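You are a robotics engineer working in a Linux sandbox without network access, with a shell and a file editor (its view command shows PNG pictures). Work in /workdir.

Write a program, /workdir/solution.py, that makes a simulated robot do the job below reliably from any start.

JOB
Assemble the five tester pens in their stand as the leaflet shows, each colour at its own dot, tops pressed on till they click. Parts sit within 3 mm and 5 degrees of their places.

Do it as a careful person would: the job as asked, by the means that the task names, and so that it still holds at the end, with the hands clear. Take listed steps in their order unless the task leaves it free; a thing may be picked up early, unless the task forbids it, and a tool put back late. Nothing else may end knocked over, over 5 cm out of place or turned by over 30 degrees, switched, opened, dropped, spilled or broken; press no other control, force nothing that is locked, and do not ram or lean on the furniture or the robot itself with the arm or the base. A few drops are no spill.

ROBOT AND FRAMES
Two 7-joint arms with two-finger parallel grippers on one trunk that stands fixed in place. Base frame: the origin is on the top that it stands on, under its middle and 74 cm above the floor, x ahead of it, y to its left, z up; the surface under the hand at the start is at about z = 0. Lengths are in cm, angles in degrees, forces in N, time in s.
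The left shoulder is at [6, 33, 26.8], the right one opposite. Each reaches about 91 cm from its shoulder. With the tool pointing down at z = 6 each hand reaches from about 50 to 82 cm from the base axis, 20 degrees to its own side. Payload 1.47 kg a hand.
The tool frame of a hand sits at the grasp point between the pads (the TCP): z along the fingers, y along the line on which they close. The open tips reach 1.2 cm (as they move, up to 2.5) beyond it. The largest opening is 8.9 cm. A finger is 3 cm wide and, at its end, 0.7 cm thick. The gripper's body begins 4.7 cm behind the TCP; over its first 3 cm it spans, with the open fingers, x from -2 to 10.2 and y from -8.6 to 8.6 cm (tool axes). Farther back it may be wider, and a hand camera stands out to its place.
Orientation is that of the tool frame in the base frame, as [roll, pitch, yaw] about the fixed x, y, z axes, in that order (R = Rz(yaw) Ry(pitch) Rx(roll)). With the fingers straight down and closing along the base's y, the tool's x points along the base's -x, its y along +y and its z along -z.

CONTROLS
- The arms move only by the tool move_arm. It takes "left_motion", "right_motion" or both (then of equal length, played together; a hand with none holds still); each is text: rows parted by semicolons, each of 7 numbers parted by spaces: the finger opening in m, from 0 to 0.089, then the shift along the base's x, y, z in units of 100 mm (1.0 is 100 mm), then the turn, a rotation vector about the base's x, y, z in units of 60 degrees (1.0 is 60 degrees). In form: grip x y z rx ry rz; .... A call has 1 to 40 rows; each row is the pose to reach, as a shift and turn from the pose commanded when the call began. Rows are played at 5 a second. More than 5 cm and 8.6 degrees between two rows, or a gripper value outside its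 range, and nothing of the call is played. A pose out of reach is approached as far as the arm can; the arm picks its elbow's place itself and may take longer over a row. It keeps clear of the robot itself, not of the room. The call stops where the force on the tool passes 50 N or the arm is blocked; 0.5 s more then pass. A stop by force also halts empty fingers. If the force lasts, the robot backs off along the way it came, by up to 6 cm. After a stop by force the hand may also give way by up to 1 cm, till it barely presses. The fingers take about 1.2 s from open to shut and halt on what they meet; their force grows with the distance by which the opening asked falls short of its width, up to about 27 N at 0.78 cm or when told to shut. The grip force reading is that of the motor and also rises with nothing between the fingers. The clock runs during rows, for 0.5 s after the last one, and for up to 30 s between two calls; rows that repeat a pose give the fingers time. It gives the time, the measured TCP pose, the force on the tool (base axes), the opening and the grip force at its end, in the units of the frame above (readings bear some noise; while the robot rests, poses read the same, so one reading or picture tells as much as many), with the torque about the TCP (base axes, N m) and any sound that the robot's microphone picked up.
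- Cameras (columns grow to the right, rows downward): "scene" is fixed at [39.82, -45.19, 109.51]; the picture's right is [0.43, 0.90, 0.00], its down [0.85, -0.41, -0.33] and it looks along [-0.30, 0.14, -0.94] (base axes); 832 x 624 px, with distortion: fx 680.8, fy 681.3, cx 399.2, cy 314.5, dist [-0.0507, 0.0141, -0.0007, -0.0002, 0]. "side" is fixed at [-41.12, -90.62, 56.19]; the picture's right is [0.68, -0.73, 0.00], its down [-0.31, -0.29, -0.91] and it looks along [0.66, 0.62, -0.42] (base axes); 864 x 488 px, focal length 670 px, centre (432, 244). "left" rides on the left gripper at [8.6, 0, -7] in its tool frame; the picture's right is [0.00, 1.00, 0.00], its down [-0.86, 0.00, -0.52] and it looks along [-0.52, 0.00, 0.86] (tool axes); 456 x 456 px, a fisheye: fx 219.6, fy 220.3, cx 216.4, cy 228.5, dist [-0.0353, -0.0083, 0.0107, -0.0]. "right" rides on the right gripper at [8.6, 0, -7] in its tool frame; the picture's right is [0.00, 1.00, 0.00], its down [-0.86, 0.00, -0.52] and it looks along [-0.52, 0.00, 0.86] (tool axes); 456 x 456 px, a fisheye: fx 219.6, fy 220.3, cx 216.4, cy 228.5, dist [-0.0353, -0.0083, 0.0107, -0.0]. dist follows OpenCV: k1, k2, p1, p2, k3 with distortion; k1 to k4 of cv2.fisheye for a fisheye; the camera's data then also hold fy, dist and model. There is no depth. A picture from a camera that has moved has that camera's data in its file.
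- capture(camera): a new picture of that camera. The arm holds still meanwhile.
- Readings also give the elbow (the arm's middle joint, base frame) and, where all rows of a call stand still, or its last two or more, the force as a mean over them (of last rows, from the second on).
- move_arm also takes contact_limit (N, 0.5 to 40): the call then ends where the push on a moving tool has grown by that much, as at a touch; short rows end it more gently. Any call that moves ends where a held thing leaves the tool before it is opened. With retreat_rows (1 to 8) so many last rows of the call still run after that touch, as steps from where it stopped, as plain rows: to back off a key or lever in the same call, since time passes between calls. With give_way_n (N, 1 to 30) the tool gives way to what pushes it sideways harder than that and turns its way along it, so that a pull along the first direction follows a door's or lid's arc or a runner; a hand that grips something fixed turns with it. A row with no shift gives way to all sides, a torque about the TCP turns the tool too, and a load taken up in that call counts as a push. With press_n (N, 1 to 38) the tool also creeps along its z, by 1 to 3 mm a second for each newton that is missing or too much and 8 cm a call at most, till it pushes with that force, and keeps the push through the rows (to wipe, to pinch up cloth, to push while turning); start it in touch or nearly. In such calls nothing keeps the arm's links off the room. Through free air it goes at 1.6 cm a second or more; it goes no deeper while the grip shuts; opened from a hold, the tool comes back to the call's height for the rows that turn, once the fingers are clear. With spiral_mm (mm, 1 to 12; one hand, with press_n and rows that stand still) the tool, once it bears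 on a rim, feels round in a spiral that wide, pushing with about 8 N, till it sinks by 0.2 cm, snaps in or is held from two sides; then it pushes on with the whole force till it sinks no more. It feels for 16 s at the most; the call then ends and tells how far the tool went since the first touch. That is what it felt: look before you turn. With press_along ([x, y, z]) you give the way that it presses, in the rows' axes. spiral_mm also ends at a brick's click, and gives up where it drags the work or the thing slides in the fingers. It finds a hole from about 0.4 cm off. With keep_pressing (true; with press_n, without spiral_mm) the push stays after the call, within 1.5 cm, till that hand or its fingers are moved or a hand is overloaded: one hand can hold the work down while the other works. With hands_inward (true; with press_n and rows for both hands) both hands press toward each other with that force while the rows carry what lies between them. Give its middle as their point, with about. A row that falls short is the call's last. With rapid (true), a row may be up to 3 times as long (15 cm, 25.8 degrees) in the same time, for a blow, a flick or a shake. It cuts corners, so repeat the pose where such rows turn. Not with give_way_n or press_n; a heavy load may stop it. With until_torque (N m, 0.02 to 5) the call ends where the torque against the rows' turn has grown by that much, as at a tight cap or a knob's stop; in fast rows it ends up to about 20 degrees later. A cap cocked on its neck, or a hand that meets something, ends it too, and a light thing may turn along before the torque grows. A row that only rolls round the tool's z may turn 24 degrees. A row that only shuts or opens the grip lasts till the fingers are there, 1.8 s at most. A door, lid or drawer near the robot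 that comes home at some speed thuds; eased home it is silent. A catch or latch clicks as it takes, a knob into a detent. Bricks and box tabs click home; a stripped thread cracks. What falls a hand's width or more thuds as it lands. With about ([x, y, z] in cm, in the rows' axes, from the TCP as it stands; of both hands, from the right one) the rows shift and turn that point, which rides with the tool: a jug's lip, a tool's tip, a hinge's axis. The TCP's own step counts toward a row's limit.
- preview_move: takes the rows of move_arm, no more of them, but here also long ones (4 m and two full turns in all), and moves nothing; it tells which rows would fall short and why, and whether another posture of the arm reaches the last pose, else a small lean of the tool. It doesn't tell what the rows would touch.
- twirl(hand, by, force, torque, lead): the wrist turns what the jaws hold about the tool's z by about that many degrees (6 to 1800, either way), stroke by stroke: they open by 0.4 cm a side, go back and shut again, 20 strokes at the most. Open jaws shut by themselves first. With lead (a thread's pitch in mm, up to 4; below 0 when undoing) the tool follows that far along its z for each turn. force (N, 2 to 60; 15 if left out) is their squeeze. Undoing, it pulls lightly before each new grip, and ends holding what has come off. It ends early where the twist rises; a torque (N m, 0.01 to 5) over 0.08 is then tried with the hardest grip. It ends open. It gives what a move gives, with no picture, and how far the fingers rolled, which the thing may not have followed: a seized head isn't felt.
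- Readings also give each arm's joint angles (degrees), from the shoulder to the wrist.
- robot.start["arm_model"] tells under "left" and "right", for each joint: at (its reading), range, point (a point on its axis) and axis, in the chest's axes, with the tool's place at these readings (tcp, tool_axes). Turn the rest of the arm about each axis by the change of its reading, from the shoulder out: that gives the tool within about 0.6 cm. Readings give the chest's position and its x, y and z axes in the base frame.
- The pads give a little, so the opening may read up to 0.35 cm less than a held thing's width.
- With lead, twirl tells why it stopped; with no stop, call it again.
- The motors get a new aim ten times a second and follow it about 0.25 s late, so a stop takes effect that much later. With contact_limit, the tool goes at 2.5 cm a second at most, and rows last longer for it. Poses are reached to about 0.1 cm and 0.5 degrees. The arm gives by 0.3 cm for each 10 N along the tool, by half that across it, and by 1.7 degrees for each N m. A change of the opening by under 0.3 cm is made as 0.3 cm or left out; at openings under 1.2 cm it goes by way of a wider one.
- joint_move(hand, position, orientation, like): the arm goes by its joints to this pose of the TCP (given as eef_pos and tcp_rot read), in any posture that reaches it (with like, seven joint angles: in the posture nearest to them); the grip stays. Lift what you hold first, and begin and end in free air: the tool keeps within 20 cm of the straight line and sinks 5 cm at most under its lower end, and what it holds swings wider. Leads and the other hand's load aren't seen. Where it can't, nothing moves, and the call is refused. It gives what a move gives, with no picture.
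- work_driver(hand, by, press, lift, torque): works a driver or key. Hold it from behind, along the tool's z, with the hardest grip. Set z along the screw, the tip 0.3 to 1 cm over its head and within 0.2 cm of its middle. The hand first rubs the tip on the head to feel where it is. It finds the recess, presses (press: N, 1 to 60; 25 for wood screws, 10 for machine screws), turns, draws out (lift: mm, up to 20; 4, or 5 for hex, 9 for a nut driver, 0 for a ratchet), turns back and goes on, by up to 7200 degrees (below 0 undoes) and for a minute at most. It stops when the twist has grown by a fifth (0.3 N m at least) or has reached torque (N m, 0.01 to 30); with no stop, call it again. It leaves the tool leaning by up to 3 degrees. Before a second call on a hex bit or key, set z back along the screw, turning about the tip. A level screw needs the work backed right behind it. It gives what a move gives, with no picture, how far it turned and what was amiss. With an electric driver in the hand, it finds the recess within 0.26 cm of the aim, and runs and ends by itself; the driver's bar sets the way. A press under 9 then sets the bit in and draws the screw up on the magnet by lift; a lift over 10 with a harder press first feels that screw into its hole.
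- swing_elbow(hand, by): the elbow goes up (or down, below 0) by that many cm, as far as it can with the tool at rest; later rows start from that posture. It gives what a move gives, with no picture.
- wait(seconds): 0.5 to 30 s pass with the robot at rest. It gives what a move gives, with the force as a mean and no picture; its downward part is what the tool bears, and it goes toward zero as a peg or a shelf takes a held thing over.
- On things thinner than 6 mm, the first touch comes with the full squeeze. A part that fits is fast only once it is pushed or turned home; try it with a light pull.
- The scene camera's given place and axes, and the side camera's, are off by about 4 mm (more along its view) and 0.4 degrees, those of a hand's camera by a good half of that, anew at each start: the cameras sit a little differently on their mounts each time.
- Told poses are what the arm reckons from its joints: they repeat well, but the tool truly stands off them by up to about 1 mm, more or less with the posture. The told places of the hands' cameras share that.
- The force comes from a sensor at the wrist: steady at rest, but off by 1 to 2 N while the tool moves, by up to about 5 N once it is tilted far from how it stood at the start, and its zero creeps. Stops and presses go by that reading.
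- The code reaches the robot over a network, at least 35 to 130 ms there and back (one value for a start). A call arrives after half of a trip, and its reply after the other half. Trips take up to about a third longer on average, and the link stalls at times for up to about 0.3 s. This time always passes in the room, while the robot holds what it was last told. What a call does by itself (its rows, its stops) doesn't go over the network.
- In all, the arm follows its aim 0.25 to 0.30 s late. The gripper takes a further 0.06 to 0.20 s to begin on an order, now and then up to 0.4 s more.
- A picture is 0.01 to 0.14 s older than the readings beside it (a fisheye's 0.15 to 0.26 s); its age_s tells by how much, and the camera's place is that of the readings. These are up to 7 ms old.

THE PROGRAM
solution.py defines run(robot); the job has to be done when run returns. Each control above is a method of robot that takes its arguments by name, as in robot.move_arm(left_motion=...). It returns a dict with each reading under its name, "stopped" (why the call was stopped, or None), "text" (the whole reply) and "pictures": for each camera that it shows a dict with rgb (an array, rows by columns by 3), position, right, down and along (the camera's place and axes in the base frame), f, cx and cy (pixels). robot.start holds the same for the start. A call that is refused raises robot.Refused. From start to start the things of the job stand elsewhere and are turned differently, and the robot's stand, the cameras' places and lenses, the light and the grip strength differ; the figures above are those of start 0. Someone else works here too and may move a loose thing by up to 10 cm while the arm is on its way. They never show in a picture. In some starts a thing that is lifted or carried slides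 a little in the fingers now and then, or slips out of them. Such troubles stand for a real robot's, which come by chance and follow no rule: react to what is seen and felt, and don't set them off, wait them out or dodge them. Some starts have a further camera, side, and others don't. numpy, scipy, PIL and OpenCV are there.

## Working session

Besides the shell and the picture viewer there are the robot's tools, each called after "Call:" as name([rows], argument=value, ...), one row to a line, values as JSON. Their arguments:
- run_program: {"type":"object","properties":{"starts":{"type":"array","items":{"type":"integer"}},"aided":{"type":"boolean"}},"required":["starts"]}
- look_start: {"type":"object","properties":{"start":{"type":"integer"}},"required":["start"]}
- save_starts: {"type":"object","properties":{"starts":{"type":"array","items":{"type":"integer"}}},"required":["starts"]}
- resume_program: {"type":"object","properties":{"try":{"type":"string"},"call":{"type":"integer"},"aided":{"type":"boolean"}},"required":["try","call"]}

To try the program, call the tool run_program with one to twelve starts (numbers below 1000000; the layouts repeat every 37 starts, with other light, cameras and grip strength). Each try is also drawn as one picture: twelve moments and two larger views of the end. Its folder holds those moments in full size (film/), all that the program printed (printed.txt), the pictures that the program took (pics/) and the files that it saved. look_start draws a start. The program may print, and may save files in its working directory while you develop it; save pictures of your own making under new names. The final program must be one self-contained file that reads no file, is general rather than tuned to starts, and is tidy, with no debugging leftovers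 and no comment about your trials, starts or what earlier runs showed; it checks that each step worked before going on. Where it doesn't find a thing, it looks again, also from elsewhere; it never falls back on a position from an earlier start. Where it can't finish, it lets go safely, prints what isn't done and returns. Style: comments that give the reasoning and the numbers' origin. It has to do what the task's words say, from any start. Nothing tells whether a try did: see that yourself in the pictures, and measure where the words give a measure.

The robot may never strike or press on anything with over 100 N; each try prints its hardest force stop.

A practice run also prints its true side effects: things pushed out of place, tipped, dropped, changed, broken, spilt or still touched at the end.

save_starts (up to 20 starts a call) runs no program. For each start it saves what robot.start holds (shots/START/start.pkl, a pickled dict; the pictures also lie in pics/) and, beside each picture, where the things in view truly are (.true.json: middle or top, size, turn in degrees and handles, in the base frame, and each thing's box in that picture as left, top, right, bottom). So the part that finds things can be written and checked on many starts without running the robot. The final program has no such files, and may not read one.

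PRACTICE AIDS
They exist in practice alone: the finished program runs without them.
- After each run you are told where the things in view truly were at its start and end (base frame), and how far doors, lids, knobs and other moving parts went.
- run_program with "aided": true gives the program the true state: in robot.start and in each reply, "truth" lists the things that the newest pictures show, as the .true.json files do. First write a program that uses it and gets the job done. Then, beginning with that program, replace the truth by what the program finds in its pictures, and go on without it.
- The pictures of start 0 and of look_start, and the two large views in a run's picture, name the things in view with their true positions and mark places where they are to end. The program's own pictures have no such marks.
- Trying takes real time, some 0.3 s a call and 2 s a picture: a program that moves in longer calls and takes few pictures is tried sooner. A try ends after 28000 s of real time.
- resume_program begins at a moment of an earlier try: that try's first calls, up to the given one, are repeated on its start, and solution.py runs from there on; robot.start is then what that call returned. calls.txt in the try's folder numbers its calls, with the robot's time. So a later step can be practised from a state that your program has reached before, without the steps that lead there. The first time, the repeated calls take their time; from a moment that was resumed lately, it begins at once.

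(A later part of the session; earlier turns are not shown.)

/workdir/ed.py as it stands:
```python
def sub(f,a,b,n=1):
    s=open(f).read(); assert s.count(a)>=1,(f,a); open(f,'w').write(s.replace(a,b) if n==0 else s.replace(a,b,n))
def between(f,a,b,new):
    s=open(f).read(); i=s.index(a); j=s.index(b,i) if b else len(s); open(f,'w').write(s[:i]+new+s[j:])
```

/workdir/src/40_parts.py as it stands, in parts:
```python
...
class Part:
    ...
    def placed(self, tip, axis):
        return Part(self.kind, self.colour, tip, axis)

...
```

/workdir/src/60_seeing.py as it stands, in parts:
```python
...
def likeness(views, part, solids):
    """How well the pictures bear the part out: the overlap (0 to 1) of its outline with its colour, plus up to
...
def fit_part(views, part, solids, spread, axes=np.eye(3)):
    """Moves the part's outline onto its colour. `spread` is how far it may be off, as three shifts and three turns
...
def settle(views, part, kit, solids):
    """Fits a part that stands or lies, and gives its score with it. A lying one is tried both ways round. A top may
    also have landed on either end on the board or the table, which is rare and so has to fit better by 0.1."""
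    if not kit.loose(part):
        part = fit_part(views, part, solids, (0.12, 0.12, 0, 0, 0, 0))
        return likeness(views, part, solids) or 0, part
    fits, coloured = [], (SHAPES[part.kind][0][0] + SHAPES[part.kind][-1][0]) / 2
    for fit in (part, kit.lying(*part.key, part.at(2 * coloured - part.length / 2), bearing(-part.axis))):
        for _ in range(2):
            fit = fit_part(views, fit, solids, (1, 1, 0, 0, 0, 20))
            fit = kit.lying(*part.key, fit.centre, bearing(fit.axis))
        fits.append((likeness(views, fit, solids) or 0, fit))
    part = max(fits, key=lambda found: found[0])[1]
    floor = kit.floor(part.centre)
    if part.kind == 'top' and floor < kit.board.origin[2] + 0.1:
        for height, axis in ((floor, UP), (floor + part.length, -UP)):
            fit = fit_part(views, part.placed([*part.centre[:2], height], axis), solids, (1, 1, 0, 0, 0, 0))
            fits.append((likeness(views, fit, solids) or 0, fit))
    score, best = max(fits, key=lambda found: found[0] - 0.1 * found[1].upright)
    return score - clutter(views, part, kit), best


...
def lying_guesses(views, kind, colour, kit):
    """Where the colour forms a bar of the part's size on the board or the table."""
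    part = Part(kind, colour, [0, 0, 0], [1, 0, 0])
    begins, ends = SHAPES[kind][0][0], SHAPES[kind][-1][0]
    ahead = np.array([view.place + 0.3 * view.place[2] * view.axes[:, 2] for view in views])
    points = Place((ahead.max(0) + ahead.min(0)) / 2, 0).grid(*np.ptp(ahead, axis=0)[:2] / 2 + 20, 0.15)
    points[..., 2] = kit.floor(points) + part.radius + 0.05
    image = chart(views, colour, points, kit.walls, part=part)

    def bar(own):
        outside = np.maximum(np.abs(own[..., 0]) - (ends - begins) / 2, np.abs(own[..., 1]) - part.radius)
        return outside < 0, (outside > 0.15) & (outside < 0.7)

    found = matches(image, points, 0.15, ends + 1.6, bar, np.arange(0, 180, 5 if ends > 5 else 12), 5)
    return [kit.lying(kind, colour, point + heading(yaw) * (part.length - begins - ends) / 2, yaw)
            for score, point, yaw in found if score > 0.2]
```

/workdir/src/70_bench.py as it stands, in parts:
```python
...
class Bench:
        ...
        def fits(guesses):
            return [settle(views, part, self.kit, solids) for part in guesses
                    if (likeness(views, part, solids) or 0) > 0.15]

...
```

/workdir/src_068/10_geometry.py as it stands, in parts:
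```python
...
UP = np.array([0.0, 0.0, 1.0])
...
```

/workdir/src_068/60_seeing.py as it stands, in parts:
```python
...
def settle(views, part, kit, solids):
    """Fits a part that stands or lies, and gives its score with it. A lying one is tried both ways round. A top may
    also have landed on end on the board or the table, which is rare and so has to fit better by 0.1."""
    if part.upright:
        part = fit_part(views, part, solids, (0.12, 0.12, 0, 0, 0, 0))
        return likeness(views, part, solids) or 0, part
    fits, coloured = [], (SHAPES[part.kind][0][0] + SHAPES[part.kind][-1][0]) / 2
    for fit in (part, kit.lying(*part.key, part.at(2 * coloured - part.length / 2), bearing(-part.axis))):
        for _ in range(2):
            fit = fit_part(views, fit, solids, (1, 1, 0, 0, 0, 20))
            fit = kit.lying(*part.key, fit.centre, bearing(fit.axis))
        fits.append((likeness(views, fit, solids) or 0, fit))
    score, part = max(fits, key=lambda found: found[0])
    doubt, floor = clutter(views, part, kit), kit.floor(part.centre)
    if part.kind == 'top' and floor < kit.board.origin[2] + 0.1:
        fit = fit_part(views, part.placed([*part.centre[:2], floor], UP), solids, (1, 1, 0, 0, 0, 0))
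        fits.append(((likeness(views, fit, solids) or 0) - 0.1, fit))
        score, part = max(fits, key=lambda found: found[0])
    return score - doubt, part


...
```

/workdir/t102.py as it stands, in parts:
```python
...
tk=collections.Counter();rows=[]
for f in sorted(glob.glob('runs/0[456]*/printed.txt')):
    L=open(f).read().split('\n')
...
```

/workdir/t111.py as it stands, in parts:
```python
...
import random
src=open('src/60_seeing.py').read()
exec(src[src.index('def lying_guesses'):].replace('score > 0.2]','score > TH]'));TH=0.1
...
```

```bash
cd /workdir && cp src_068/40_parts.py src_068/45_kit.py src/ && python3 - <<'P'
from ed import *
f='src/60_seeing.py'
sub(f,"also have landed on either end on the board","also have landed on end on the board")
between(f,"        for height, axis in ((floor, UP)","    score, best = max(fits",
"""        fit = fit_part(views, part.placed([*part.centre[:2], floor], UP), solids, (1, 1, 0, 0, 0, 0))
        fits.append((likeness(views, fit, solids) or 0, fit))
""")
sub(f,"for score, point, yaw in found if score > 0.2]","for score, point, yaw in found if score > 0.1]")
P
cat src/30_motion.py src/50_holds.py; cat dbg.py | head -80
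```

```text
# ---------------------------------------------------------------- moving

class Trouble(Exception):
    """A step did not work out; the caller may look again and retry."""


class Balls:
    def __init__(self, centres, radii):
        self.centres, self.radii = centres, radii

    def distance(self, points):
        squared = (np.einsum('...i,...i', points, points)[..., None] - 2 * points @ self.centres.T
                   + np.einsum('ki,ki->k', self.centres, self.centres))
        return (np.sqrt(np.maximum(squared, 0)) - self.radii).min(-1)


def apart(a, b):
    """How far postures differ, in degrees weighed by how much of the arm each joint moves."""
    return np.linalg.norm((a - b) * [1.5, 1.5, 1, 1.2, 0.6, 0.6, 0.4], axis=-1)


def passable(a, b, fit):
    return fit(np.linspace(a, b, int(apart(a, b) / 2) + 3)[1:-1]).all()


def join_postures(start, goal, fit, random):
    """A chain of postures with only fit ones between them, or None. Two trees grow from the ends in turn, toward
    each other and toward chance postures ever farther from the straight way."""
    trees = [[start]], [[goal]]
    for growth in range(160):
        tree, other = trees[growth % 2], trees[1 - growth % 2]
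        noise = random.normal(0, min(15 + 2 * growth, 90), (12, 7)) * random.uniform(0.2, 1, (12, 1))
        chance = start + random.uniform(-0.3, 1.3, (12, 1)).clip(0, 1) * (goal - start) + noise
        aims = np.vstack([chain[-1] for chain in other[-6:]] + [chance])
        tips = np.array([chain[-1] for chain in tree])
        nearest = apart(aims[:, None], tips).argmin(1)
        shares = np.minimum(np.arange(2, 50, 2) / (apart(aims, tips[nearest])[:, None] + 1e-9), 1)
        ways = tips[nearest, None] + shares[..., None] * (aims - tips[nearest])[:, None]
        clear = np.cumprod(fit(ways.reshape(-1, 7)).reshape(shares.shape), 1).sum(1)
        for k, met in enumerate(other[-6:]):
            if clear[k] == shares.shape[1] and shares[k, -1] == 1:
                return (tree[nearest[k]] + met[::-1])[::1 - growth % 2 * 2]
        tree += [tree[nearest[k]] + [ways[k, clear[k] - 2]] for k in np.nonzero(clear > 2)[0][::-1]]
    return None


def shortened(chain, fit, random):
    """Cuts the chain's corners wherever that is clear, and then leaves out the postures that aren't needed."""
    for _ in range(40):
        i, j = np.sort(random.integers(1, len(chain), 2))
        a, b = (chain[k] + random.random() * (chain[k - 1] - chain[k]) for k in (i, j))
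        if i < j and passable(a, b, fit):
            chain = chain[:i] + [a, b] + chain[j:]
    kept = [0]
    while kept[-1] < len(chain) - 1:
        kept.append(next(k for k in range(len(chain) - 1, 0, -1)
                         if k == kept[-1] + 1 or passable(chain[kept[-1]], chain[k], fit)))
    return [chain[k] for k in kept]


class Hand:
    """One arm with its gripper and camera. `readings` is shared by both hands; `held` is the part in the fingers,
    in the tool frame."""

    # Resting posture: drawn back over its own foot with the hand 65 cm up, above the other arm's work.
    REST = np.array([15.0, -45.0, 0.0, 105.0, 0.0, 40.0, 0.0])

    def __init__(self, robot, side, readings):
        self.robot, self.side, self.readings = robot, side, readings
        self.arm = Arm(robot.start['arm_model'][side], np.array(robot.start['chest position']))
        self.opening = min(readings[side + '_width'], WIDEST)
        self.held, self.grip, self.other = None, 0, None
        self.mount, self.white = np.zeros(6), np.ones(3)
        self.random, self.heard = np.random.default_rng(0), ''

    position = property(lambda self: np.array(self.readings[self.side + '_eef_pos']))
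    R = property(lambda self: Rotation.from_euler('xyz', self.readings[self.side + '_tcp_rot'], True).as_matrix())
    q = property(lambda self: np.array(self.readings[self.side + '_joint angles']))
    width = property(lambda self: self.readings[self.side + '_width'])
    parked = property(lambda self: np.abs(self.q - self.REST).max() < 12)
    load = property(lambda self: self.held.in_room(self.position, self.R))

    def shape(self):
        """Balls that cover the gripper and what it carries."""
        return np.vstack([hand_balls(max(self.opening, self.width))] + ([self.held.balls()] if self.held else []))

    def as_solid(self, q):
        centres, radii = self.arm.body(q, hand_balls(self.opening))
        return Balls(centres[0], radii)

    def gaps(self, q, on_tool, solids, other_q=None):
        """The least gap to the things around, the mast, the other arm and itself, for each posture. The robot
        halts some way off its own body, so those gaps count as less."""
        centres, radii = self.arm.body(q, on_tool)
        other = self.other.as_solid(self.other.q if other_q is None else other_q)
        free = np.count_nonzero(self.arm.link <= 1)
        around, body = (clearance(these, centres[:, free:], radii[free:]) for these in (solids, MAST + [other]))
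        return np.min([around, body - 1.5, self.arm.own_gap(centres, radii)], 0)

    def shift(self, shift, twist=np.zeros(3), step=2.5, rest=1, **options):
        """Goes straight by `shift` in rows of `step` cm (6 degrees at most) and stands for `rest` rows."""
        count = int(np.clip(np.ceil(max(np.linalg.norm(shift) / step, np.linalg.norm(twist) / 6)), 1, 40 - rest))
        shares = np.minimum(np.arange(1, count + rest + 1) / count, 1)
        rows = '; '.join(' '.join('%.5f' % v for v in [self.opening / 100, *(shift * s / 10), *(twist * s / 60)])
                         for s in shares)
        try:
            reply = self.robot.move_arm(**{self.side + '_motion': rows}, **options)
        except self.robot.Refused as refusal:
            raise Trouble('a move was refused: %s' % refusal)
        self.readings.update(reply)
        self.heard += ' '.join(line for line in reply['text'].splitlines() if line.startswith('heard'))
        return reply

    def reach(self, position, R, **options):
        """A straight move through free air, which has to arrive."""
        twist = Rotation.from_matrix(R @ self.R.T).as_rotvec(degrees=True)
        reply = self.shift(position - self.position, twist * (np.linalg.norm(twist) > 0.3), **options)
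        if reply['stopped'] or np.linalg.norm(self.position - position) > 0.5 or angle_between(self.R, R) > 2.5:
            raise Trouble('the %s hand was stopped short' % self.side)

    def aim(self, point, target):
        """Brings a point of the tool frame to the target. Joint friction leaves each move about 0.05 cm off,
        so smaller errors are not worth a further move."""
        for _ in range(3):
            error = target - self.position - self.R @ point
            if np.linalg.norm(error[:2]) < 0.06 and abs(error[2]) < 0.15:
                break
            self.shift(error * (1 if np.linalg.norm(error) > 0.2 else 0.8), step=1.5)

    def set_opening(self, opening):
        if abs(opening - self.opening) > 0.05:
            self.opening = opening
            self.shift(np.zeros(3), rest=3)

    def look(self):
        """A picture is up to 0.26 s old, so the arm first has to stand still."""
        self.robot.wait(seconds=0.5)
        picture = self.robot.capture(camera=self.side)['pictures'][self.side]
        return View(picture, gripper_outline(self.position, self.R, self.width), self.mount, self.white)

    def route(self, goal, solids, detour):
        """Postures from here to the goal whose straight joint moves keep 2.2 cm clear, or less near an end that is
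        itself closer. They go round singular postures, where the robot refuses joint moves, and straighten the wrist
        only high above everything, as the robot may then swing into another posture than the one asked."""
        ends, shape = np.array([self.q, goal]), self.shape()
        gaps, agility = self.gaps(ends, shape, solids) - 0.3, min(3.5, 0.85 * self.arm.agility(ends).min())
        bend = min(18, 0.85 * np.abs(ends[:, 5]).min())

        def fit(q):
            need, (x, _, z) = np.minimum(2.2, (gaps + 0.02 * apart(q[:, None], ends)).min(1)), self.arm.pose(q)[0].T
            return ((self.gaps(q, shape, solids) > need) & (self.arm.agility(q) > agility) & (self.arm.slack(q) > -0.5)
                    & (x > -15) & ((z > 32) | (np.abs(q[:, 5]) > bend)))

        if not detour and passable(*ends, fit):
            return list(ends)
        chain = join_postures(*ends, fit, self.random)
        if chain is None:
            raise Trouble('no free way for the %s arm' % self.side)
        return chain if detour else shortened(chain, fit, self.random)

    def travel(self, goal, solids):
        """Moves by the joints along a planned route, in legs so short that the arm takes them straight.
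        Where a leg is refused or ends in another posture, a new route with shorter legs is planned from there."""
        for attempt, longest in enumerate((45, 25, 15, 15, 45)):
            nodes = self.route(goal, solids, detour=attempt > 1)
            legs = [a + share * (b - a) for a, b in zip(nodes, nodes[1:]) for share in np.linspace(
                0, 1, 1 + int(np.ceil(np.abs((b - a) * [1, 1, 1, 1, 0.8, 0.8, 0.5]).max() / longest - 0.01)))[1:]]
            if all(self.joint_step(q) for q in legs):
                return
        raise Trouble('the %s arm did not arrive' % self.side)

    def joint_step(self, q):
        position, R = (v[0] for v in self.arm.pose(q))
        try:
            reply = self.robot.joint_move(hand=self.side, position=position.tolist(), like=q.tolist(),
                                          orientation=Rotation.from_matrix(R).as_euler('xyz', True).tolist())
        except self.robot.Refused:
            return False
        self.readings.update(reply)
        if reply['stopped']:
            raise Trouble('the %s arm was stopped on its way' % self.side)
        return np.abs(self.q - q).max() < 20

    def postures(self, stations, R, on_tool, solids, seeds):
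        """Postures for several tool poses, each to be taken through its stations (poses x stations x 3).

        Gives for each pose and seed the posture at the first station and a cost (inf where it won't do).
        Room to the joint limits matters: near one the controller throws the elbow about to get further.
        A wrist bent backward is slow to get into and out of.
        """
        arm, count = self.arm, len(R)
        stations, R = np.repeat(stations, seeds, 0), np.repeat(R, seeds, 0)
        wrist = stations[:, -1] - 25 * R[:, :, 2] - arm.points[0]
        toward = arm.mirror * np.degrees(np.arctan2(wrist[:, 1], wrist[:, 0]))
        q = self.random.normal([0, -10, 0, 125, 0, 60, 0], [30, 20, 0, 15, 60, 35, 110], (len(R), 7))
        q[:, 2] = -q[:, 0]
        q[:, 0] += toward
        q[::seeds] = self.q
        q, cost = np.clip(q, arm.low + 10, arm.high - 10), np.zeros(len(R))
        live = np.arange(len(R))
        for k in range(stations.shape[1] - 1, -1, -1):
            last = k == stations.shape[1] - 1
            found, reached = arm.solve(stations[live, k], R[live], q[live], 30 if last else 8)
            good = reached & (arm.slack(found) > 4) & (last | (np.abs(found - q[live]).max(1) < 35))
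            live, found = live[good], found[good]
            if not len(live):
                break
            gap, agility = self.gaps(found, on_tool, solids, self.REST), arm.agility(found)
            strain = (np.maximum(0, 1 - arm.slack(found) / 25) ** 2 * 3 + np.maximum(0, 1 - gap / 5) ** 2 * 3
                      + np.maximum(0, 1 - agility / 8) ** 2 * 3 + np.maximum(0, np.abs(found[:, 1]) - 60) / 60
                      + 0.7 * (found[:, 5] < 0))
            q[live], cost[live] = found, np.maximum(cost[live], strain)
            live = live[(gap > 0.8) & (agility > 3)]
            if not len(live):
                break
        result = np.full(len(R), np.inf)
        result[live] = cost[live]
        return q.reshape(count, seeds, 7), result.reshape(count, seeds)
# ---------------------------------------------------------------- ways to hold a part

# Holds with the pads on the part's sides, from which it can be fitted. The fingers lean from square to its axis
# (0 degrees) toward its upper end (90); their leading corner lies `along` the axis and `depth` past it. A lying
# part has to be stood up, and a lean near 45 shares that quarter turn between taking and fitting.
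# Each row: lean, along, depth, cost (how much less sure it is than the best).
SQUARE = {('barrel', False): ((40, 6.9, 1.1, 0), (35, 6.5, 1.0, 0.1), (30, 7.3, 1.0, 0.1), (40, 11.3, 1.2, 0.5),
                              (40, 7.0, 0.48, 2), (25, 7.4, 0.48, 2), (10, 7.7, 0.48, 2)),
          ('barrel', True): ((90, 9.6, 1.5, 0), (70, 10.0, 1.1, 0.5), (50, 10.6, 1.1, 1)),
          ('refill', False): ((30, 10.2, 0.22, 0), (22, 10.4, 0.22, 0.2), (0, 11.5, 0.22, 0)),
          ('refill', True): ((90, 9.1, 1.5, 0), (70, 9.5, 1.0, 0.7), (50, 9.9, 0.9, 1.5)),
          ('top', False): ((30, 2.5, 0.55, 0), (38, 2.3, 0.55, 0.2), (45, 2.3, 0.55, 0.5), (22, 2.8, 0.55, 0.2),
                           (0, 3.9, 0.55, 0.3)),
          ('top', True): ((90, 1.4, 1.5, 0), (75, 1.9, 1.1, 0.5), (60, 2.4, 1.1, 1))}
# Gaps below the first figure rule a pose out; the second covers what seeing and moving are commonly off by.
LEAST_GAP, GOOD_GAP = 0.12, 0.4
# Among lying parts the fingers come down to 0.1 cm over the floor. Leaning ones need less room there.
FLOOR_GAP = 0.1
LEANS = np.outer((1, -1), (0.1, 10, 18, 25, 32, 40)).ravel()


class Hold:
    """A tool pose at a part, with the opening to come with and the one at which the fingers should meet it.
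    Holds of one `style` have the part in the same place in the hand."""

    def __init__(self, part, position, R, opening, width, cost, style=None):
        self.part, self.position, self.R = part, position, R
        self.opening, self.width, self.cost, self.style = opening, width, cost, style

    held = property(lambda self: self.gripped(self.part.in_tool(self.position, self.R), self.width))

    @staticmethod
    def gripped(part, width):
        """The pads centre a part (tool frame) and, unless they hold it from end to end, turn it square to them."""
        axis = part.axis if width > 2 else unit(part.axis * [1, 0, 1])
        return part.placed(part.centre * [1, 0, 1] - axis * part.length / 2, axis)

    def following(self, part):
        """The same hold on the part as it is seen to lie now."""
        swing = turn(UP, bearing(part.axis) - bearing(self.part.axis))
        position = part.centre + swing @ (self.position - self.part.centre)
        return Hold(part, position, swing @ self.R, self.opening, self.width, self.cost, self.style)

    def resembles(self, other):
        """Within 1.5 cm and 25 degrees."""
        return np.linalg.norm(self.position - other.position) < 1.5 and np.sum(self.R * other.R) > 2.81


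def square_holds(part):
    width = 2 * part.radius
    if part.upright:
        normals = [unit(np.cross(part.axis, heading(a))) for a in range(0, 360, 15)]
    else:
        normals = [unit(UP - part.axis * part.axis[2])]
    holds = []
    for (lean, along, depth, cost), flip in itertools.product(SQUARE[part.kind, part.upright], (1, -1)):
        c, s = np.cos(np.radians(lean)), np.sin(np.radians(lean))
        for normal in normals:
            R = tool_axes(-c * normal - s * part.axis, flip * (c * part.axis - s * normal))
            position = part.at(along) - depth * normal - R @ [1.5 * flip, 0, finger_reach(width)]
            holds.append(Hold(part, position, R, width + 1.0, width, cost, (lean, along, flip)))
    return holds


def on_corner(corner, yaw, lean, opening):
    """Tool poses with the fingers' low corners about these points, leaning by `lean` toward the heading `yaw`.
    A negative lean does the same with the hand turned half round."""
    side = np.where(np.signbit(lean), -1, 1)[:, None]
    c, s = np.cos(np.radians(lean))[:, None], np.abs(np.sin(np.radians(lean)))[:, None]
    z, x = -c * UP - s * heading(yaw), side * (c * heading(yaw) - s * UP)
    return corner - 1.5 * side * x - finger_reach(opening)[:, None] * z, np.stack([x, np.cross(z, x), z], -1)


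def on_pad(along, lean, height):
    """How far inside a leaning pad's edges a point lies, at this height over its low corner and this far along
    the way it leans."""
    lean = np.radians(np.abs(lean))
    return np.minimum(along + np.minimum(height / np.tan(lean), 3 * np.cos(lean)), height * np.tan(lean) - along)


def loose_holds(part):
    """Holds that are only good for lifting a lying part out of a corner. The fingers may close at any slant to
    its axis: it then turns between the pads until they meet its sides, or it is held from end to end."""
    yaw, lean, middle = (v.ravel() for v in np.meshgrid(np.arange(0, 360, 5), LEANS, np.arange(-3, 1, 0.1)))
    along, across = heading(yaw) @ part.outline().T + middle[:, None], heading(yaw + 90) @ part.outline().T
    slant = np.degrees(np.arcsin(np.abs(heading(yaw + 90) @ part.axis).clip(0, 1)))
    depth = part.radius - FLOOR_GAP
    inside, centred = on_pad(along, lean[:, None], depth), on_pad(middle, lean, depth)
    # Its middle should meet the pads, the more so the more it has to turn. At a steep slant both far corners must too.
    corners = np.minimum(*(np.where(v > v.max(1, keepdims=True) - 0.12, inside, -1).max(1) for v in (across, -across)))
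    margin = np.where(slant > 40, np.minimum(corners, centred), centred + 0.5 - slant / 45)
    passed = on_pad(along, lean[:, None], 2 * depth) > -0.3
    low, high = np.where(passed, across, 0).min(1), np.where(passed, across, 0).max(1)
    width = np.minimum(np.where(slant > 70, high - low, 2 * part.radius), WIDEST)
    corner = part.centre + heading(yaw + 90) * (low + high)[:, None] / 2 - heading(yaw) * middle[:, None] - depth * UP
    position, R = on_corner(corner, yaw, lean, width)
    # The pads' front edge should also be 0.4 cm past its axis, or it may be squeezed out.
    bite = depth * np.cos(np.radians(lean)) + middle * np.sin(np.radians(np.abs(lean)))
    cost = (np.abs(lean) / 40 + np.minimum(slant / 45, 0.3 + (90 - slant) / 30) + 3 * np.maximum(0, 0.9 - margin)
            + 8 * np.maximum(0, 0.42 - bite) + 4 * (margin < 0.3))
    return [Hold(part, position[k], R[k], high[k] - low[k] + 0.7, width[k], cost[k], (yaw[k] // 30, lean[k]))
            for k in np.nonzero((margin > -0.2) & (high - low + 0.7 < WIDEST))[0]]


def pad_pushes(point, way, depth):
    """Tool poses that push along the way with one finger's pad, whose low corner is `depth` under the point.
    The other finger goes ahead: beyond what is pushed or, with the hand tilted back, over it."""
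    holds = []
    for (opening, tilt), side in itertools.product(((8.5, 14), (5.0, 24), (8.5, 0), (5.5, 0), (5.5, -20)), (90, -90)):
        lean, middle = (v.ravel() for v in np.meshgrid(LEANS, np.arange(-3, 1, 0.15)))
        yaw, lifted = np.full(len(lean), bearing(way) + side), turn(np.cross(way, UP), tilt)
        position, R = on_corner(unit(way) * opening / 2, yaw, lean, np.full(len(lean), opening))
        corner = point - heading(yaw) * middle[:, None] + (0.7 * np.sin(np.radians(max(tilt, 0))) - depth) * UP
        margin = on_pad(middle, lean, depth)
        cost = np.abs(lean) / 40 + abs(tilt) / 30 + 2 * np.maximum(0, 1.2 - margin)
        holds += [Hold(None, corner[k] + lifted @ position[k], lifted @ R[k], opening, opening, cost[k],
                       (opening, tilt, side, lean[k])) for k in np.nonzero(margin > 0.2)[0]]
    return holds


def edge_pushes(point, way, depth):
    """Tool poses that push with the narrow side of the shut fingers. A part slips off that more easily than off a pad,
    but the hand is slimmer this way and can tilt aside, to pass between the pens and the leaflet."""
    holds, lean = [], np.array([0.1, -0.1, 18, -18])
    position, R = on_corner(0, np.full(4, bearing(way)), lean, np.zeros(4))
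    for tilt, aside, k in itertools.product((0, 12, -12, 19, -19, 26, -26), np.arange(-2, 3) * 0.4, range(4)):
        corner = point + aside * np.cross(UP, unit(way)) + (0.7 * np.sin(np.radians(abs(tilt))) - depth) * UP
        tilted, cost = turn(way, tilt), abs(lean[k]) / 40 + abs(tilt) / 30 + 2 * abs(aside)
        holds.append(Hold(None, corner + tilted @ position[k], tilted @ R[k], 0, 0, cost, (tilt, lean[k])))
    return holds


def gripper_gaps(positions, R, openings, widths, solids):
    """The least gap from the gripper to the solids, as it comes down from above and closes, for each pose."""
    finger = np.vstack([FINGER_POINTS, KNUCKLE_BALLS])
    tips = finger[finger[:, 2] == 0]
    palm = PALM_BALLS + [0, 0, 0, 0.4]
    gaps, live = np.full(len(R), 9.0), np.arange(len(R))
    for shape, opening, rise in ((tips, openings, 0), (tips, widths, 0), (palm, None, 0), (finger, openings, 0),
                                 (finger, widths, 0), (finger, openings, 1.5), (finger, openings, 4), (palm, None, 4)):
        if not len(live):
            break
        balls = shape if opening is None else both_fingers(shape, opening[live])
        points = placed(balls, positions[live] + rise * UP, R[live])
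        middle = points.mean((0, 1))
        span = np.linalg.norm(points - middle, axis=-1).max() + balls[..., 3].max()
        near = [solid for solid in solids if solid.distance(middle) < span + 1]
        gaps[live] = np.minimum(gaps[live], clearance(near, points, balls[..., 3]))
        live = live[gaps[live] > LEAST_GAP]
    return gaps


def clear_holds(holds, solids, shifts=(0,)):
    """Those of the holds that keep clear of the solids at each of the shifts, the narrow ones at a higher cost,
    best first."""
    if not holds:
        return []
    positions, *rest = (np.array([getattr(hold, name) for hold in holds])
                        for name in ('position', 'R', 'opening', 'width'))
    gaps = np.min([gripper_gaps(positions + shift, *rest, solids + FEET + MAST) for shift in shifts], 0)
    for hold, gap in zip(holds, gaps):
        hold.cost += 8 * max(0, GOOD_GAP - gap) + 0.5 * max(0, 1 - gap)
    return sorted((hold for hold, gap in zip(holds, gaps) if gap > LEAST_GAP), key=lambda hold: hold.cost)


def by_style(holds):
    styles = {}
    for hold in holds:
        styles.setdefault(hold.style, []).append(hold)
    return list(styles.values())


def standing_holds(held, tip, width):
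    """Tool poses that stand the held part (tool frame) upright with its tip there, one for each 6 degrees."""
    part = held.placed(tip, UP)
    own = tool_axes(held.axis, [0, 1, 0])
    turns = [tool_axes(UP, heading(a)) @ own.T for a in range(0, 360, 6)]
    return [Hold(part, tip - R @ held.tip, R, width + 0.8, width, 0) for R in turns]


def lying_holds(held, R, kit, spot, width):
    """Tool poses that lay the held part flat on the spot, tilted as by R, one for each 15 degrees. A part that was
    taken loosely may sit 1.3 cm off along its axis, so it is better if both its ends have that much room."""
    holds = []
    for yaw in range(0, 360, 15):
        part, turned = kit.lying(*held.key, spot, yaw), turn(UP, yaw - bearing(R @ held.axis)) @ R
        cost = 3 * max(0, 0.5 - clearance(kit.walls, part.at(np.array([-1.3, part.length + 1.3])), 0))
        if abs(part.axis[2]) < 0.05:
            holds.append(Hold(part, part.centre - turned @ held.centre, turned, width + 1.0, width, cost, (*spot, yaw)))
    return holds
import pickle,time,traceback,inspect
np.set_printoptions(precision=2,suppress=True,linewidth=170)
class Spy:
    def __init__(s,r): s.r=r; s.start=r.start; s.Refused=r.Refused; s.log=[]; s.n=0; s.truth={}; s.v=False; s.last=None; s.all=[]
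    def __getattr__(s,name):
        def f(**k):
            s.n+=1
            try: L=getattr(s.r,name)(**k)
            except s.r.Refused as e:
                h=[h for h in JOB.hands if h.side==k.get('hand')]
                s.all.append('#%d REFUSED %s %s'%(s.n,np.round(k.get('like',0)),e));print('  #%d'%s.n,'REFUSED',k.get('hand'),'' if h else str(e)[:150]);raise
            if name=='capture': s.truth={t['name'].replace('pen ','').replace('bare ',''):t for t in L.get('truth',[])}
            elif name!='wait':
                h=k.get('hand') or ('left' if 'left_motion' in k else 'right')
                ex=[l for l in L['text'].split('\n') if not l.startswith(('left_','right_','chest','time','head','left joints','right joints'))]
                s.last=' '.join(map(str,['  #%d'%s.n,name[:4],h[0],L[h+'_eef_pos'],'F',L[h+'_force'],'w',L[h+'_width'],[e[:110] for e in ex]]))
                s.all.append(s.last+' '+inspect.stack()[2].function+' '+inspect.stack()[3].function+' '+str(L[h+'_joint angles']))
                if name=='joint_move' and np.abs(np.array(L[h+'_joint angles'])-k['like']).max()>25: print('  #%d other posture'%s.n,np.round(k['like']),np.round(L[h+'_joint angles']))
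                if s.v or [l for l in ex if l!='heard: snap' and 'changed by as much' not in l]: print(s.last)
            return L
        return f
def wrap(cls,name,after=None,before=None):
    old=getattr(cls,name)
    def f(self,*a,**k):
        if before: before(self,*a,**k)
        r=old(self,*a,**k)
        if after: after(self,r,*a,**k)
        return r
    setattr(cls,name,f)
def off(part):
    t=SPY.truth.get(part.name)
    return '?' if t is None else '%s tilt %d'%(np.array(t['centre'])-part.centre,t['tilt'])
def on_look(hand,view):
    tag=inspect.stack()[2].function
    SPY.log.append(dict(n=SPY.n,tag=tag,side=hand.side,picture=view.picture,position=hand.position,R=hand.R,width=hand.width,mount=hand.mount,white=hand.white,truth=SPY.truth,held=hand.held and (hand.held.key,hand.held.tip,hand.held.axis),
       parts={k:(p.tip,p.axis) for k,p in JOB.parts.items()},cur=CUR[0],order=JOB.kit and JOB.kit.order,kit=JOB.kit and (JOB.kit.board.origin.copy(),JOB.kit.board.yaw,JOB.kit.stand.origin.copy(),JOB.kit.stand.yaw)))
    if hand.held:
        t=SPY.truth.get(hand.held.name)
        if t:
            e=(np.array(t['centre'])-hand.load.centre)@hand.R
            if np.linalg.norm(e)>.33 or abs(t['tilt']-np.degrees(np.arccos(abs(hand.load.axis[2]))))>3 and abs(t['tilt']-90)>6: print('  #%d'%SPY.n,'HELD off',hand.held.name,e,'tilt',t['tilt'])
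    for k in JOB.fitted:
        p=JOB.parts[k];t=SPY.truth.get(p.name)
        if t and k[0]=='top' and not JOB.doubtful:
            bad=t['tilt']>1 or np.linalg.norm(np.array(t['centre'])-p.centre)>.33
            if bad!=(k in BAD): BAD.symmetric_difference_update([k]);print('  #%d'%SPY.n,'LEANS' if bad else 'straight',p.name,off(p))
CUR=[None];BAD=set();BEFORE={}
def on_take(job,o,**k):
    p=o.hold.part;CUR[0]=p.key;t=SPY.truth.get(p.name)
    if p.kind!='barrel' and not p.upright and (p.kind!='top' or o.effort>9 or t and np.linalg.norm(t['centre']-p.centre)>.3): print('#%d'%SPY.n,'take',*p.key,o.hand.side[0],np.array(o.hold.style),'c%.1f/%.0f'%(o.hold.cost,o.effort),'op %.1f'%o.hold.opening,off(p))
def on_glance(j,r,hand,p):
    t=SPY.truth.get(p.name)
    if r is None or t and np.linalg.norm(t['centre']-r.centre)>.3: print('  #%d GLANCE'%SPY.n,p.name,r and r.centre-p.centre,off(r or p))
def on_update(j,r,views,keys,*_):
    for k in keys:
        a,b=BEFORE.get(k),j.parts.get(k)
        if a and b is None: print('  #%d LOST'%SPY.n,*k)
        elif a and len(BEFORE)>5 and SPY.truth.get(b.name) and np.linalg.norm(SPY.truth[b.name]['centre']-b.centre)>.35: print('  #%d WRONG'%SPY.n,*k,off(b))
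def on_off(j,r,k,views):
    t=SPY.truth.get('%s %s'%k[::-1]);tr=t and np.array(t['centre'])-j.kit.fitted(*k).centre
    if (r is None or abs(r[2])>.3 or np.linalg.norm(r[:2])>.15) if k[0]=='top' else (r is not None and r[2]>.8 or len(views)<3): print('  #%d seat'%SPY.n,*k,len(views),r,'true',tr)
def on_advance(j,todo):
    dump(j,todo[0][0])
    if todo[0][0]=='top' or sum(j.setbacks.values())>=1: dump(j,str(SPY.n))
def hooks():
    wrap(Hand,'look',on_look);wrap(Job,'take',before=on_take);wrap(Job,'glance',on_glance)
    wrap(Job,'feel',lambda j,r,*a:FEEL.append('%.2f%s'%(r[0],'*' if r[1] else '')))
    wrap(Job,'insert',lambda j,r,*a:len(FEEL)>1 and print('  #%d feel'%SPY.n,CUR[0],*FEEL),lambda *a:FEEL.clear())
    wrap(Job,'press',lambda j,r,h,k,*a:k in j.clicked or print('  #%d NO SNAP'%SPY.n,CUR[0],*FEEL))
    wrap(Job,'survey',lambda j,r:len(j.parts)<15 and print('#%d'%SPY.n,'survey misses',[k for k in PARTS if k not in j.parts]))
    #wrap(Job,'find_stand_again',lambda j,r,*a:j.doubtful and print('  STAND',j.kit.stand.origin,'%.1f'%j.kit.stand.yaw,'board',j.kit.board.origin,'%.1f'%j.kit.board.yaw))
    wrap(Job,'off_seat',on_off)
    wrap(Job,'straighten',before=lambda j,k:k[0]=='top' and print('  #%d straighten'%SPY.n,*k))
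    for n in ('search','push_home'): wrap(Job,n,before=lambda j,k,n=n:print('  #%d'%SPY.n,n,*k))
    wrap(Job,'update',on_update,lambda j,*a:(BEFORE.clear(),BEFORE.update(j.parts)))
    wrap(Job,'advance',before=on_advance)
    wrap(Job,'inspect_height',lambda j,r,k:(j.parts[k] is not BEFORE.get('h')) and print('  #%d PROPPED'%SPY.n,*k,BEFORE['h'].centre,j.parts[k].centre,off(j.parts[k])),lambda j,k:BEFORE.update(h=j.parts[k]))
    wrap(Job,'push',lambda j,r,o,way,f:print('#%d'%SPY.n,'push',o.hand.side[0],np.array(o.hold.style),way[:2],'f',f,'c%.1f'%o.cost,'gone %.1f'%r))
    wrap(Job,'recover',before=lambda j:print(SPY.last[:90]))
    wrap(Job,'review',lambda j,r:print('  #%d review'%SPY.n,'stand',j.kit.stand.origin,'%.1f'%j.kit.stand.yaw,'board',j.kit.board.origin,'%.1f'%j.kit.board.yaw))
```

```bash
cd /workdir && grep -H "NO SNAP" runs/0[4-7]*/printed.txt | sed 's/runs\///; s/printed.txt//' | cut -c1-150; for r in 047_start131 065_start440 047_start143 048_start123; do n=$(grep "NO SNAP" runs/$r/printed.txt | head -1 | sed 's/ *#\([0-9]*\).*/\1/'); echo $r $n; grep -E "^ *#($((n-4))|$((n-3))|$((n-2))|$((n-1))|$n) " runs/$r/all.txt | cut -c1-90; done
```

```text
040_start5/:  #176 NO SNAP ('barrel', 'orange') 1.79
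046_start122/:  #184 NO SNAP ('barrel', 'black') 1.74
046_start122/:  #191 NO SNAP ('barrel', 'black') 1.74
046_start122/:  #209 NO SNAP ('barrel', 'black') 1.74
046_start122/:  #218 NO SNAP ('barrel', 'black') 1.74
046_start122/:  #234 NO SNAP ('barrel', 'black') 1.74
046_start122/:  #240 NO SNAP ('barrel', 'black') 1.74
046_start122/:  #256 NO SNAP ('barrel', 'black') 1.74
046_start122/:  #272 NO SNAP ('barrel', 'black') 1.74
046_start122/:  #278 NO SNAP ('barrel', 'black') 1.74
046_start122/:  #294 NO SNAP ('barrel', 'black') 1.74
046_start122/:  #300 NO SNAP ('barrel', 'black') 1.74
047_start131/:  #612 NO SNAP ('top', 'blue') 0.79*
047_start143/:  #833 NO SNAP ('top', 'blue') -0.02* -0.00* -0.01* -0.01* 0.80*
048_start123/:  #472 NO SNAP ('top', 'black') 0.87*
058_start254/:  #534 NO SNAP ('top', 'red') 0.67*
058_start254/:  #759 NO SNAP ('top', 'black') -0.03* -0.01* -0.03* -0.02* 0.64*
065_start440/:  #588 NO SNAP ('top', 'green') 0.60*
070_start584/:  #807 NO SNAP ('top', 'blue') 0.10* 0.08* 0.37*
070_start584/:  #828 NO SNAP ('top', 'blue') 0.10* 0.08* 0.37*
070_start584/:  #908 NO SNAP ('top', 'black') 0.73*
070_start584/:  #1033 NO SNAP ('top', 'blue') 0.68*
070_start584/:  #1109 NO SNAP ('top', 'blue') 0.70*
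070_start584/:  #1235 NO SNAP ('top', 'blue') 0.79*
047_start131 612
  #608 move r [28.46, -11.45, 16.65] F [-0.1, 0.1, 1.0] w 1.25 [] aim feel [20.1, -1.2, -4
  #609 move r [28.4, -11.57, 16.66] F [-0.5, -0.2, 0.7] w 1.25 [] aim feel [20.1, -1.3, -4
  #610 move r [28.48, -11.54, 15.24] F [0.0, -0.3, 1.7] w 1.25 ['stopped in row 17 (right 
  #611 move r [28.61, -11.56, 14.88] F [-0.5, 0.0, 13.5] w 1.25 [] press f [20.0, 1.5, -4.
  #612 move r [28.59, -11.54, 14.05] F [-0.3, -0.1, 13.3] w 1.25 [] press f [20.0, 2.6, -4
065_start440 588
  #584 move r [25.09, -25.84, 16.34] F [1.0, -0.9, -0.3] w 1.24 [] reach fit [50.0, -52.1,
  #585 move r [25.13, -25.83, 15.18] F [0.8, -1.0, 0.8] w 1.24 ['stopped in row 15 (right 
  #586 move r [25.2, -25.81, 14.83] F [0.9, -0.8, 11.6] w 1.24 [] press f [52.7, -50.3, -8
  #587 move r [25.27, -25.84, 14.29] F [0.9, -0.6, 16.7] w 1.24 [] press f [53.6, -49.8, -
  #588 move r [25.12, -25.84, 14.41] F [1.0, -1.1, -0.6] w 1.24 [] press f [52.4, -49.8, -
047_start143 833
  #829 move r [23.1, 11.81, 16.5] F [0.5, 0.6, 0.5] w 1.26 [] aim feel [69.5, 51.8, 15.5, 
  #830 move r [23.24, 11.88, 16.57] F [0.3, 0.5, 0.4] w 1.26 [] aim feel [69.6, 52.0, 15.4
  #831 move r [23.19, 11.89, 15.14] F [0.5, 0.6, 1.4] w 1.26 ['stopped in row 17 (right ha
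  #832 move r [23.15, 12.0, 15.09] F [-0.4, 0.6, 15.2] w 1.26 [] press f [69.7, 53.2, 15.2
  #833 move r [23.14, 12.01, 15.07] F [-2.0, 0.2, 18.1] w 1.26 [] press f [69.8, 53.4, 15.
048_start123 472
  #468 move l [27.31, 0.69, 16.31] F [0.3, 0.7, -0.5] w 1.23 [] aim feel [35.8, 12.7, -19.
  #469 move l [27.29, 0.73, 14.83] F [0.4, 0.4, 0.0] w 1.23 ['stopped in row 18 (left hand
  #470 move l [27.43, 0.67, 14.78] F [0.4, 3.1, 14.1] w 1.23 [] press f [35.0, 17.4, -18.2
  #471 move l [27.42, 0.66, 14.77] F [0.7, 2.8, 19.1] w 1.23 [] press f [34.9, 17.8, -18.1
  #472 move l [27.28, 0.69, 14.79] F [0.7, 1.1, 5.2] w 1.23 [] press f [35.1, 16.6, -18.2,
```

```bash
cd /workdir && for n in 807 908 1033 1109 1235; do echo $n; grep -E "^ *#($((n-3))|$((n-2))|$((n-1))|$n) " runs/070_start584/all.txt | cut -c1-80; done; sed -n 1,200p runs/070_start584/printed.txt | cut -c1-130 | tail -70; cat runs/068_start584/printed.txt
```

```text
807
  #804 move l [31.87, 9.85, 16.94] F [-0.6, 0.6, -0.4] w 1.24 ['stopped in row 1
  #805 move l [32.07, 9.69, 16.92] F [-1.7, 1.6, 14.6] w 1.24 [] press f [33.7, 
  #806 move l [32.12, 9.58, 16.57] F [-1.2, 1.4, 18.0] w 1.24 [] press f [33.7, 
  #807 move l [32.05, 9.76, 16.61] F [-0.7, 0.1, 8.2] w 1.24 [] press f [33.7, -
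908
  #905 move l [31.64, 9.56, 19.02] F [-0.6, 0.3, -0.3] w 0.0 ['stopped in row 13
  #906 move l [31.88, 9.22, 18.72] F [-0.4, -2.1, 16.0] w 0.0 [] press f [58.7, 
  #907 move l [32.02, 9.06, 18.5] F [-1.1, -3.9, 20.9] w 0.0 [] press f [58.7, -
  #908 move l [31.57, 9.64, 17.7] F [-0.6, 0.3, -1.0] w 0.0 [] press f [58.5, -2
1033
  #1030 move l [29.55, 8.39, 15.05] F [-1.5, -0.2, -1.6] w 1.24 ['stopped in row
  #1031 move l [29.64, 8.33, 14.69] F [-1.5, 0.1, 13.8] w 1.24 [] press f [58.2,
  #1032 move l [29.63, 8.3, 14.12] F [-1.9, -0.5, 15.4] w 1.24 [] press f [58.3,
  #1033 move l [29.56, 8.35, 14.17] F [-0.3, -2.8, -0.9] w 1.24 [] press f [58.0
1109
  #1106 move l [29.5, 8.6, 15.09] F [-1.0, 0.4, -0.3] w 1.24 ['stopped in row 16
  #1107 move l [29.56, 8.43, 15.01] F [-0.9, 0.9, 14.9] w 1.24 [] press f [67.1,
  #1108 move l [29.47, 8.29, 14.59] F [-1.7, 0.1, 16.0] w 1.24 [] press f [67.1,
  #1109 move l [29.48, 8.5, 14.62] F [-2.1, -0.3, 4.4] w 1.24 [] press f [66.9, 
1235
  #1232 move l [29.74, 9.56, 15.01] F [-1.6, 0.0, -0.8] w 1.24 ['stopped in row 
  #1233 move l [29.77, 9.54, 14.91] F [-1.3, 0.8, 13.3] w 1.24 [] press f [113.4
  #1234 move l [29.83, 9.5, 14.75] F [-1.2, 0.9, 18.1] w 1.24 [] press f [113.3,
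  #1235 move l [29.83, 9.59, 14.83] F [-1.7, -0.5, 0.1] w 1.24 [] press f [113.1
  #538 LOST top blue
  #538 search top blue
Setback: the blue top is not to be seen
  #650 join l [30.86, 50.7, 18.36] F [-0.9, 0.5, -0.7] w 4.64 []
  #676 review stand [30.82  5.42  5.94] 0.0 board [31.83  5.44  0.93] 0.0
  #680 search top blue
  #782 WRONG top blue [-0.07 -0.64 -0.03] tilt 180
  #786 GLANCE blue top [ 0.17 -0.21  0.  ] [-0.24 -0.44 -0.03] tilt 180
  #794 HELD off blue top [ 0.38  0.02 -0.03] tilt 180
  #807 NO SNAP ('top', 'blue') 0.10* 0.08* 0.37*
  #807 feel ('top', 'blue') 0.10* 0.08* 0.37*
  #812 LEANS blue top [ 0.28 -0.22  0.46] tilt 177
  #820 seat top blue 3 [ 0.31 -0.3   1.41] true [ 0.28 -0.22  0.46]
  #820 push_home top blue
  #828 NO SNAP ('top', 'blue') 0.10* 0.08* 0.37*
  #829 straighten top blue
  #879 HELD off black top [ 0.02 -0.01 -0.05] tilt 102
  #900 seat top blue 3 [ 0.06 -0.14  1.27] true [-0.02 -0.02  0.46]
  #900 push_home top blue
  #908 NO SNAP ('top', 'black') 0.73*
  #909 straighten top blue
  #920 LEANS red top [ 0.08 -0.42 -0.04] tilt 3
Setback: the fingers missed the blue top
  #918 join l [31.84, 5.41, 23.81] F [-0.8, 0.6, -1.1] w 2.28 []
  #920 search top blue
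  #987 move l [17.87, -10.73, 10.5] F [-1.0, 0.1, -1.3] w 0.36 ['stopped in row 4 (left hand): the held thing left the tool; the c
Setback: the blue top slipped from the fingers
  #988 move l [17.74, -10.84, 11.03] F [-0.9, -0.1, -1.0] w 0.36 []
  #989 search top blue
  #1033 NO SNAP ('top', 'blue') 0.68*
  #1046 seat top blue 3 None true [-10.42  -2.32 -13.54]
  #1046 seat top red 3 [-0.04 -0.52  0.05] true [-0.02 -0.42 -0.04]
  #1046 straighten top blue
Setback: the fingers missed the blue top
  #1056 join l [21.96, 1.0, 20.88] F [-0.7, 0.5, -1.4] w 2.28 []
  #1058 search top blue
  #1097 HELD off blue top [ 0.03  0.04 -0.14] tilt 15
  #1109 NO SNAP ('top', 'blue') 0.70*
  #1120 seat top blue 3 None true [-2.32 -2.32 -7.84]
  #1120 seat top red 3 [-0.02 -0.51  0.04] true [-0.02 -0.42 -0.04]
  #1120 straighten top blue
Setback: the fingers missed the blue top
  #1130 join l [31.87, 5.43, 23.81] F [-1.0, 0.4, -0.6] w 2.28 []
  #1132 search top blue
  #1235 NO SNAP ('top', 'blue') 0.79*
Setback: the blue top found no way in
  #1235 move l [29.83, 9.59, 14.83] F [-1.7, -0.5, 0.1] w 1.24 []
  #1306 straight blue top [-0.02 -0.02 -0.04] tilt 0
  #1312 seat top red 3 [-0.01 -0.49  0.08] true [-0.02 -0.42 -0.04]
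  #1312 straighten top red
  #1330 straight red top [-0.12  0.18 -0.04] tilt 0
END missing [] n 1338 cpu 95
Setback: the blue top is not to be seen
Setback: the blue top is not to be seen
Setback: the blue top is not to be seen
Setback: the fingers missed the black top
Not known to sit right: blue top
```

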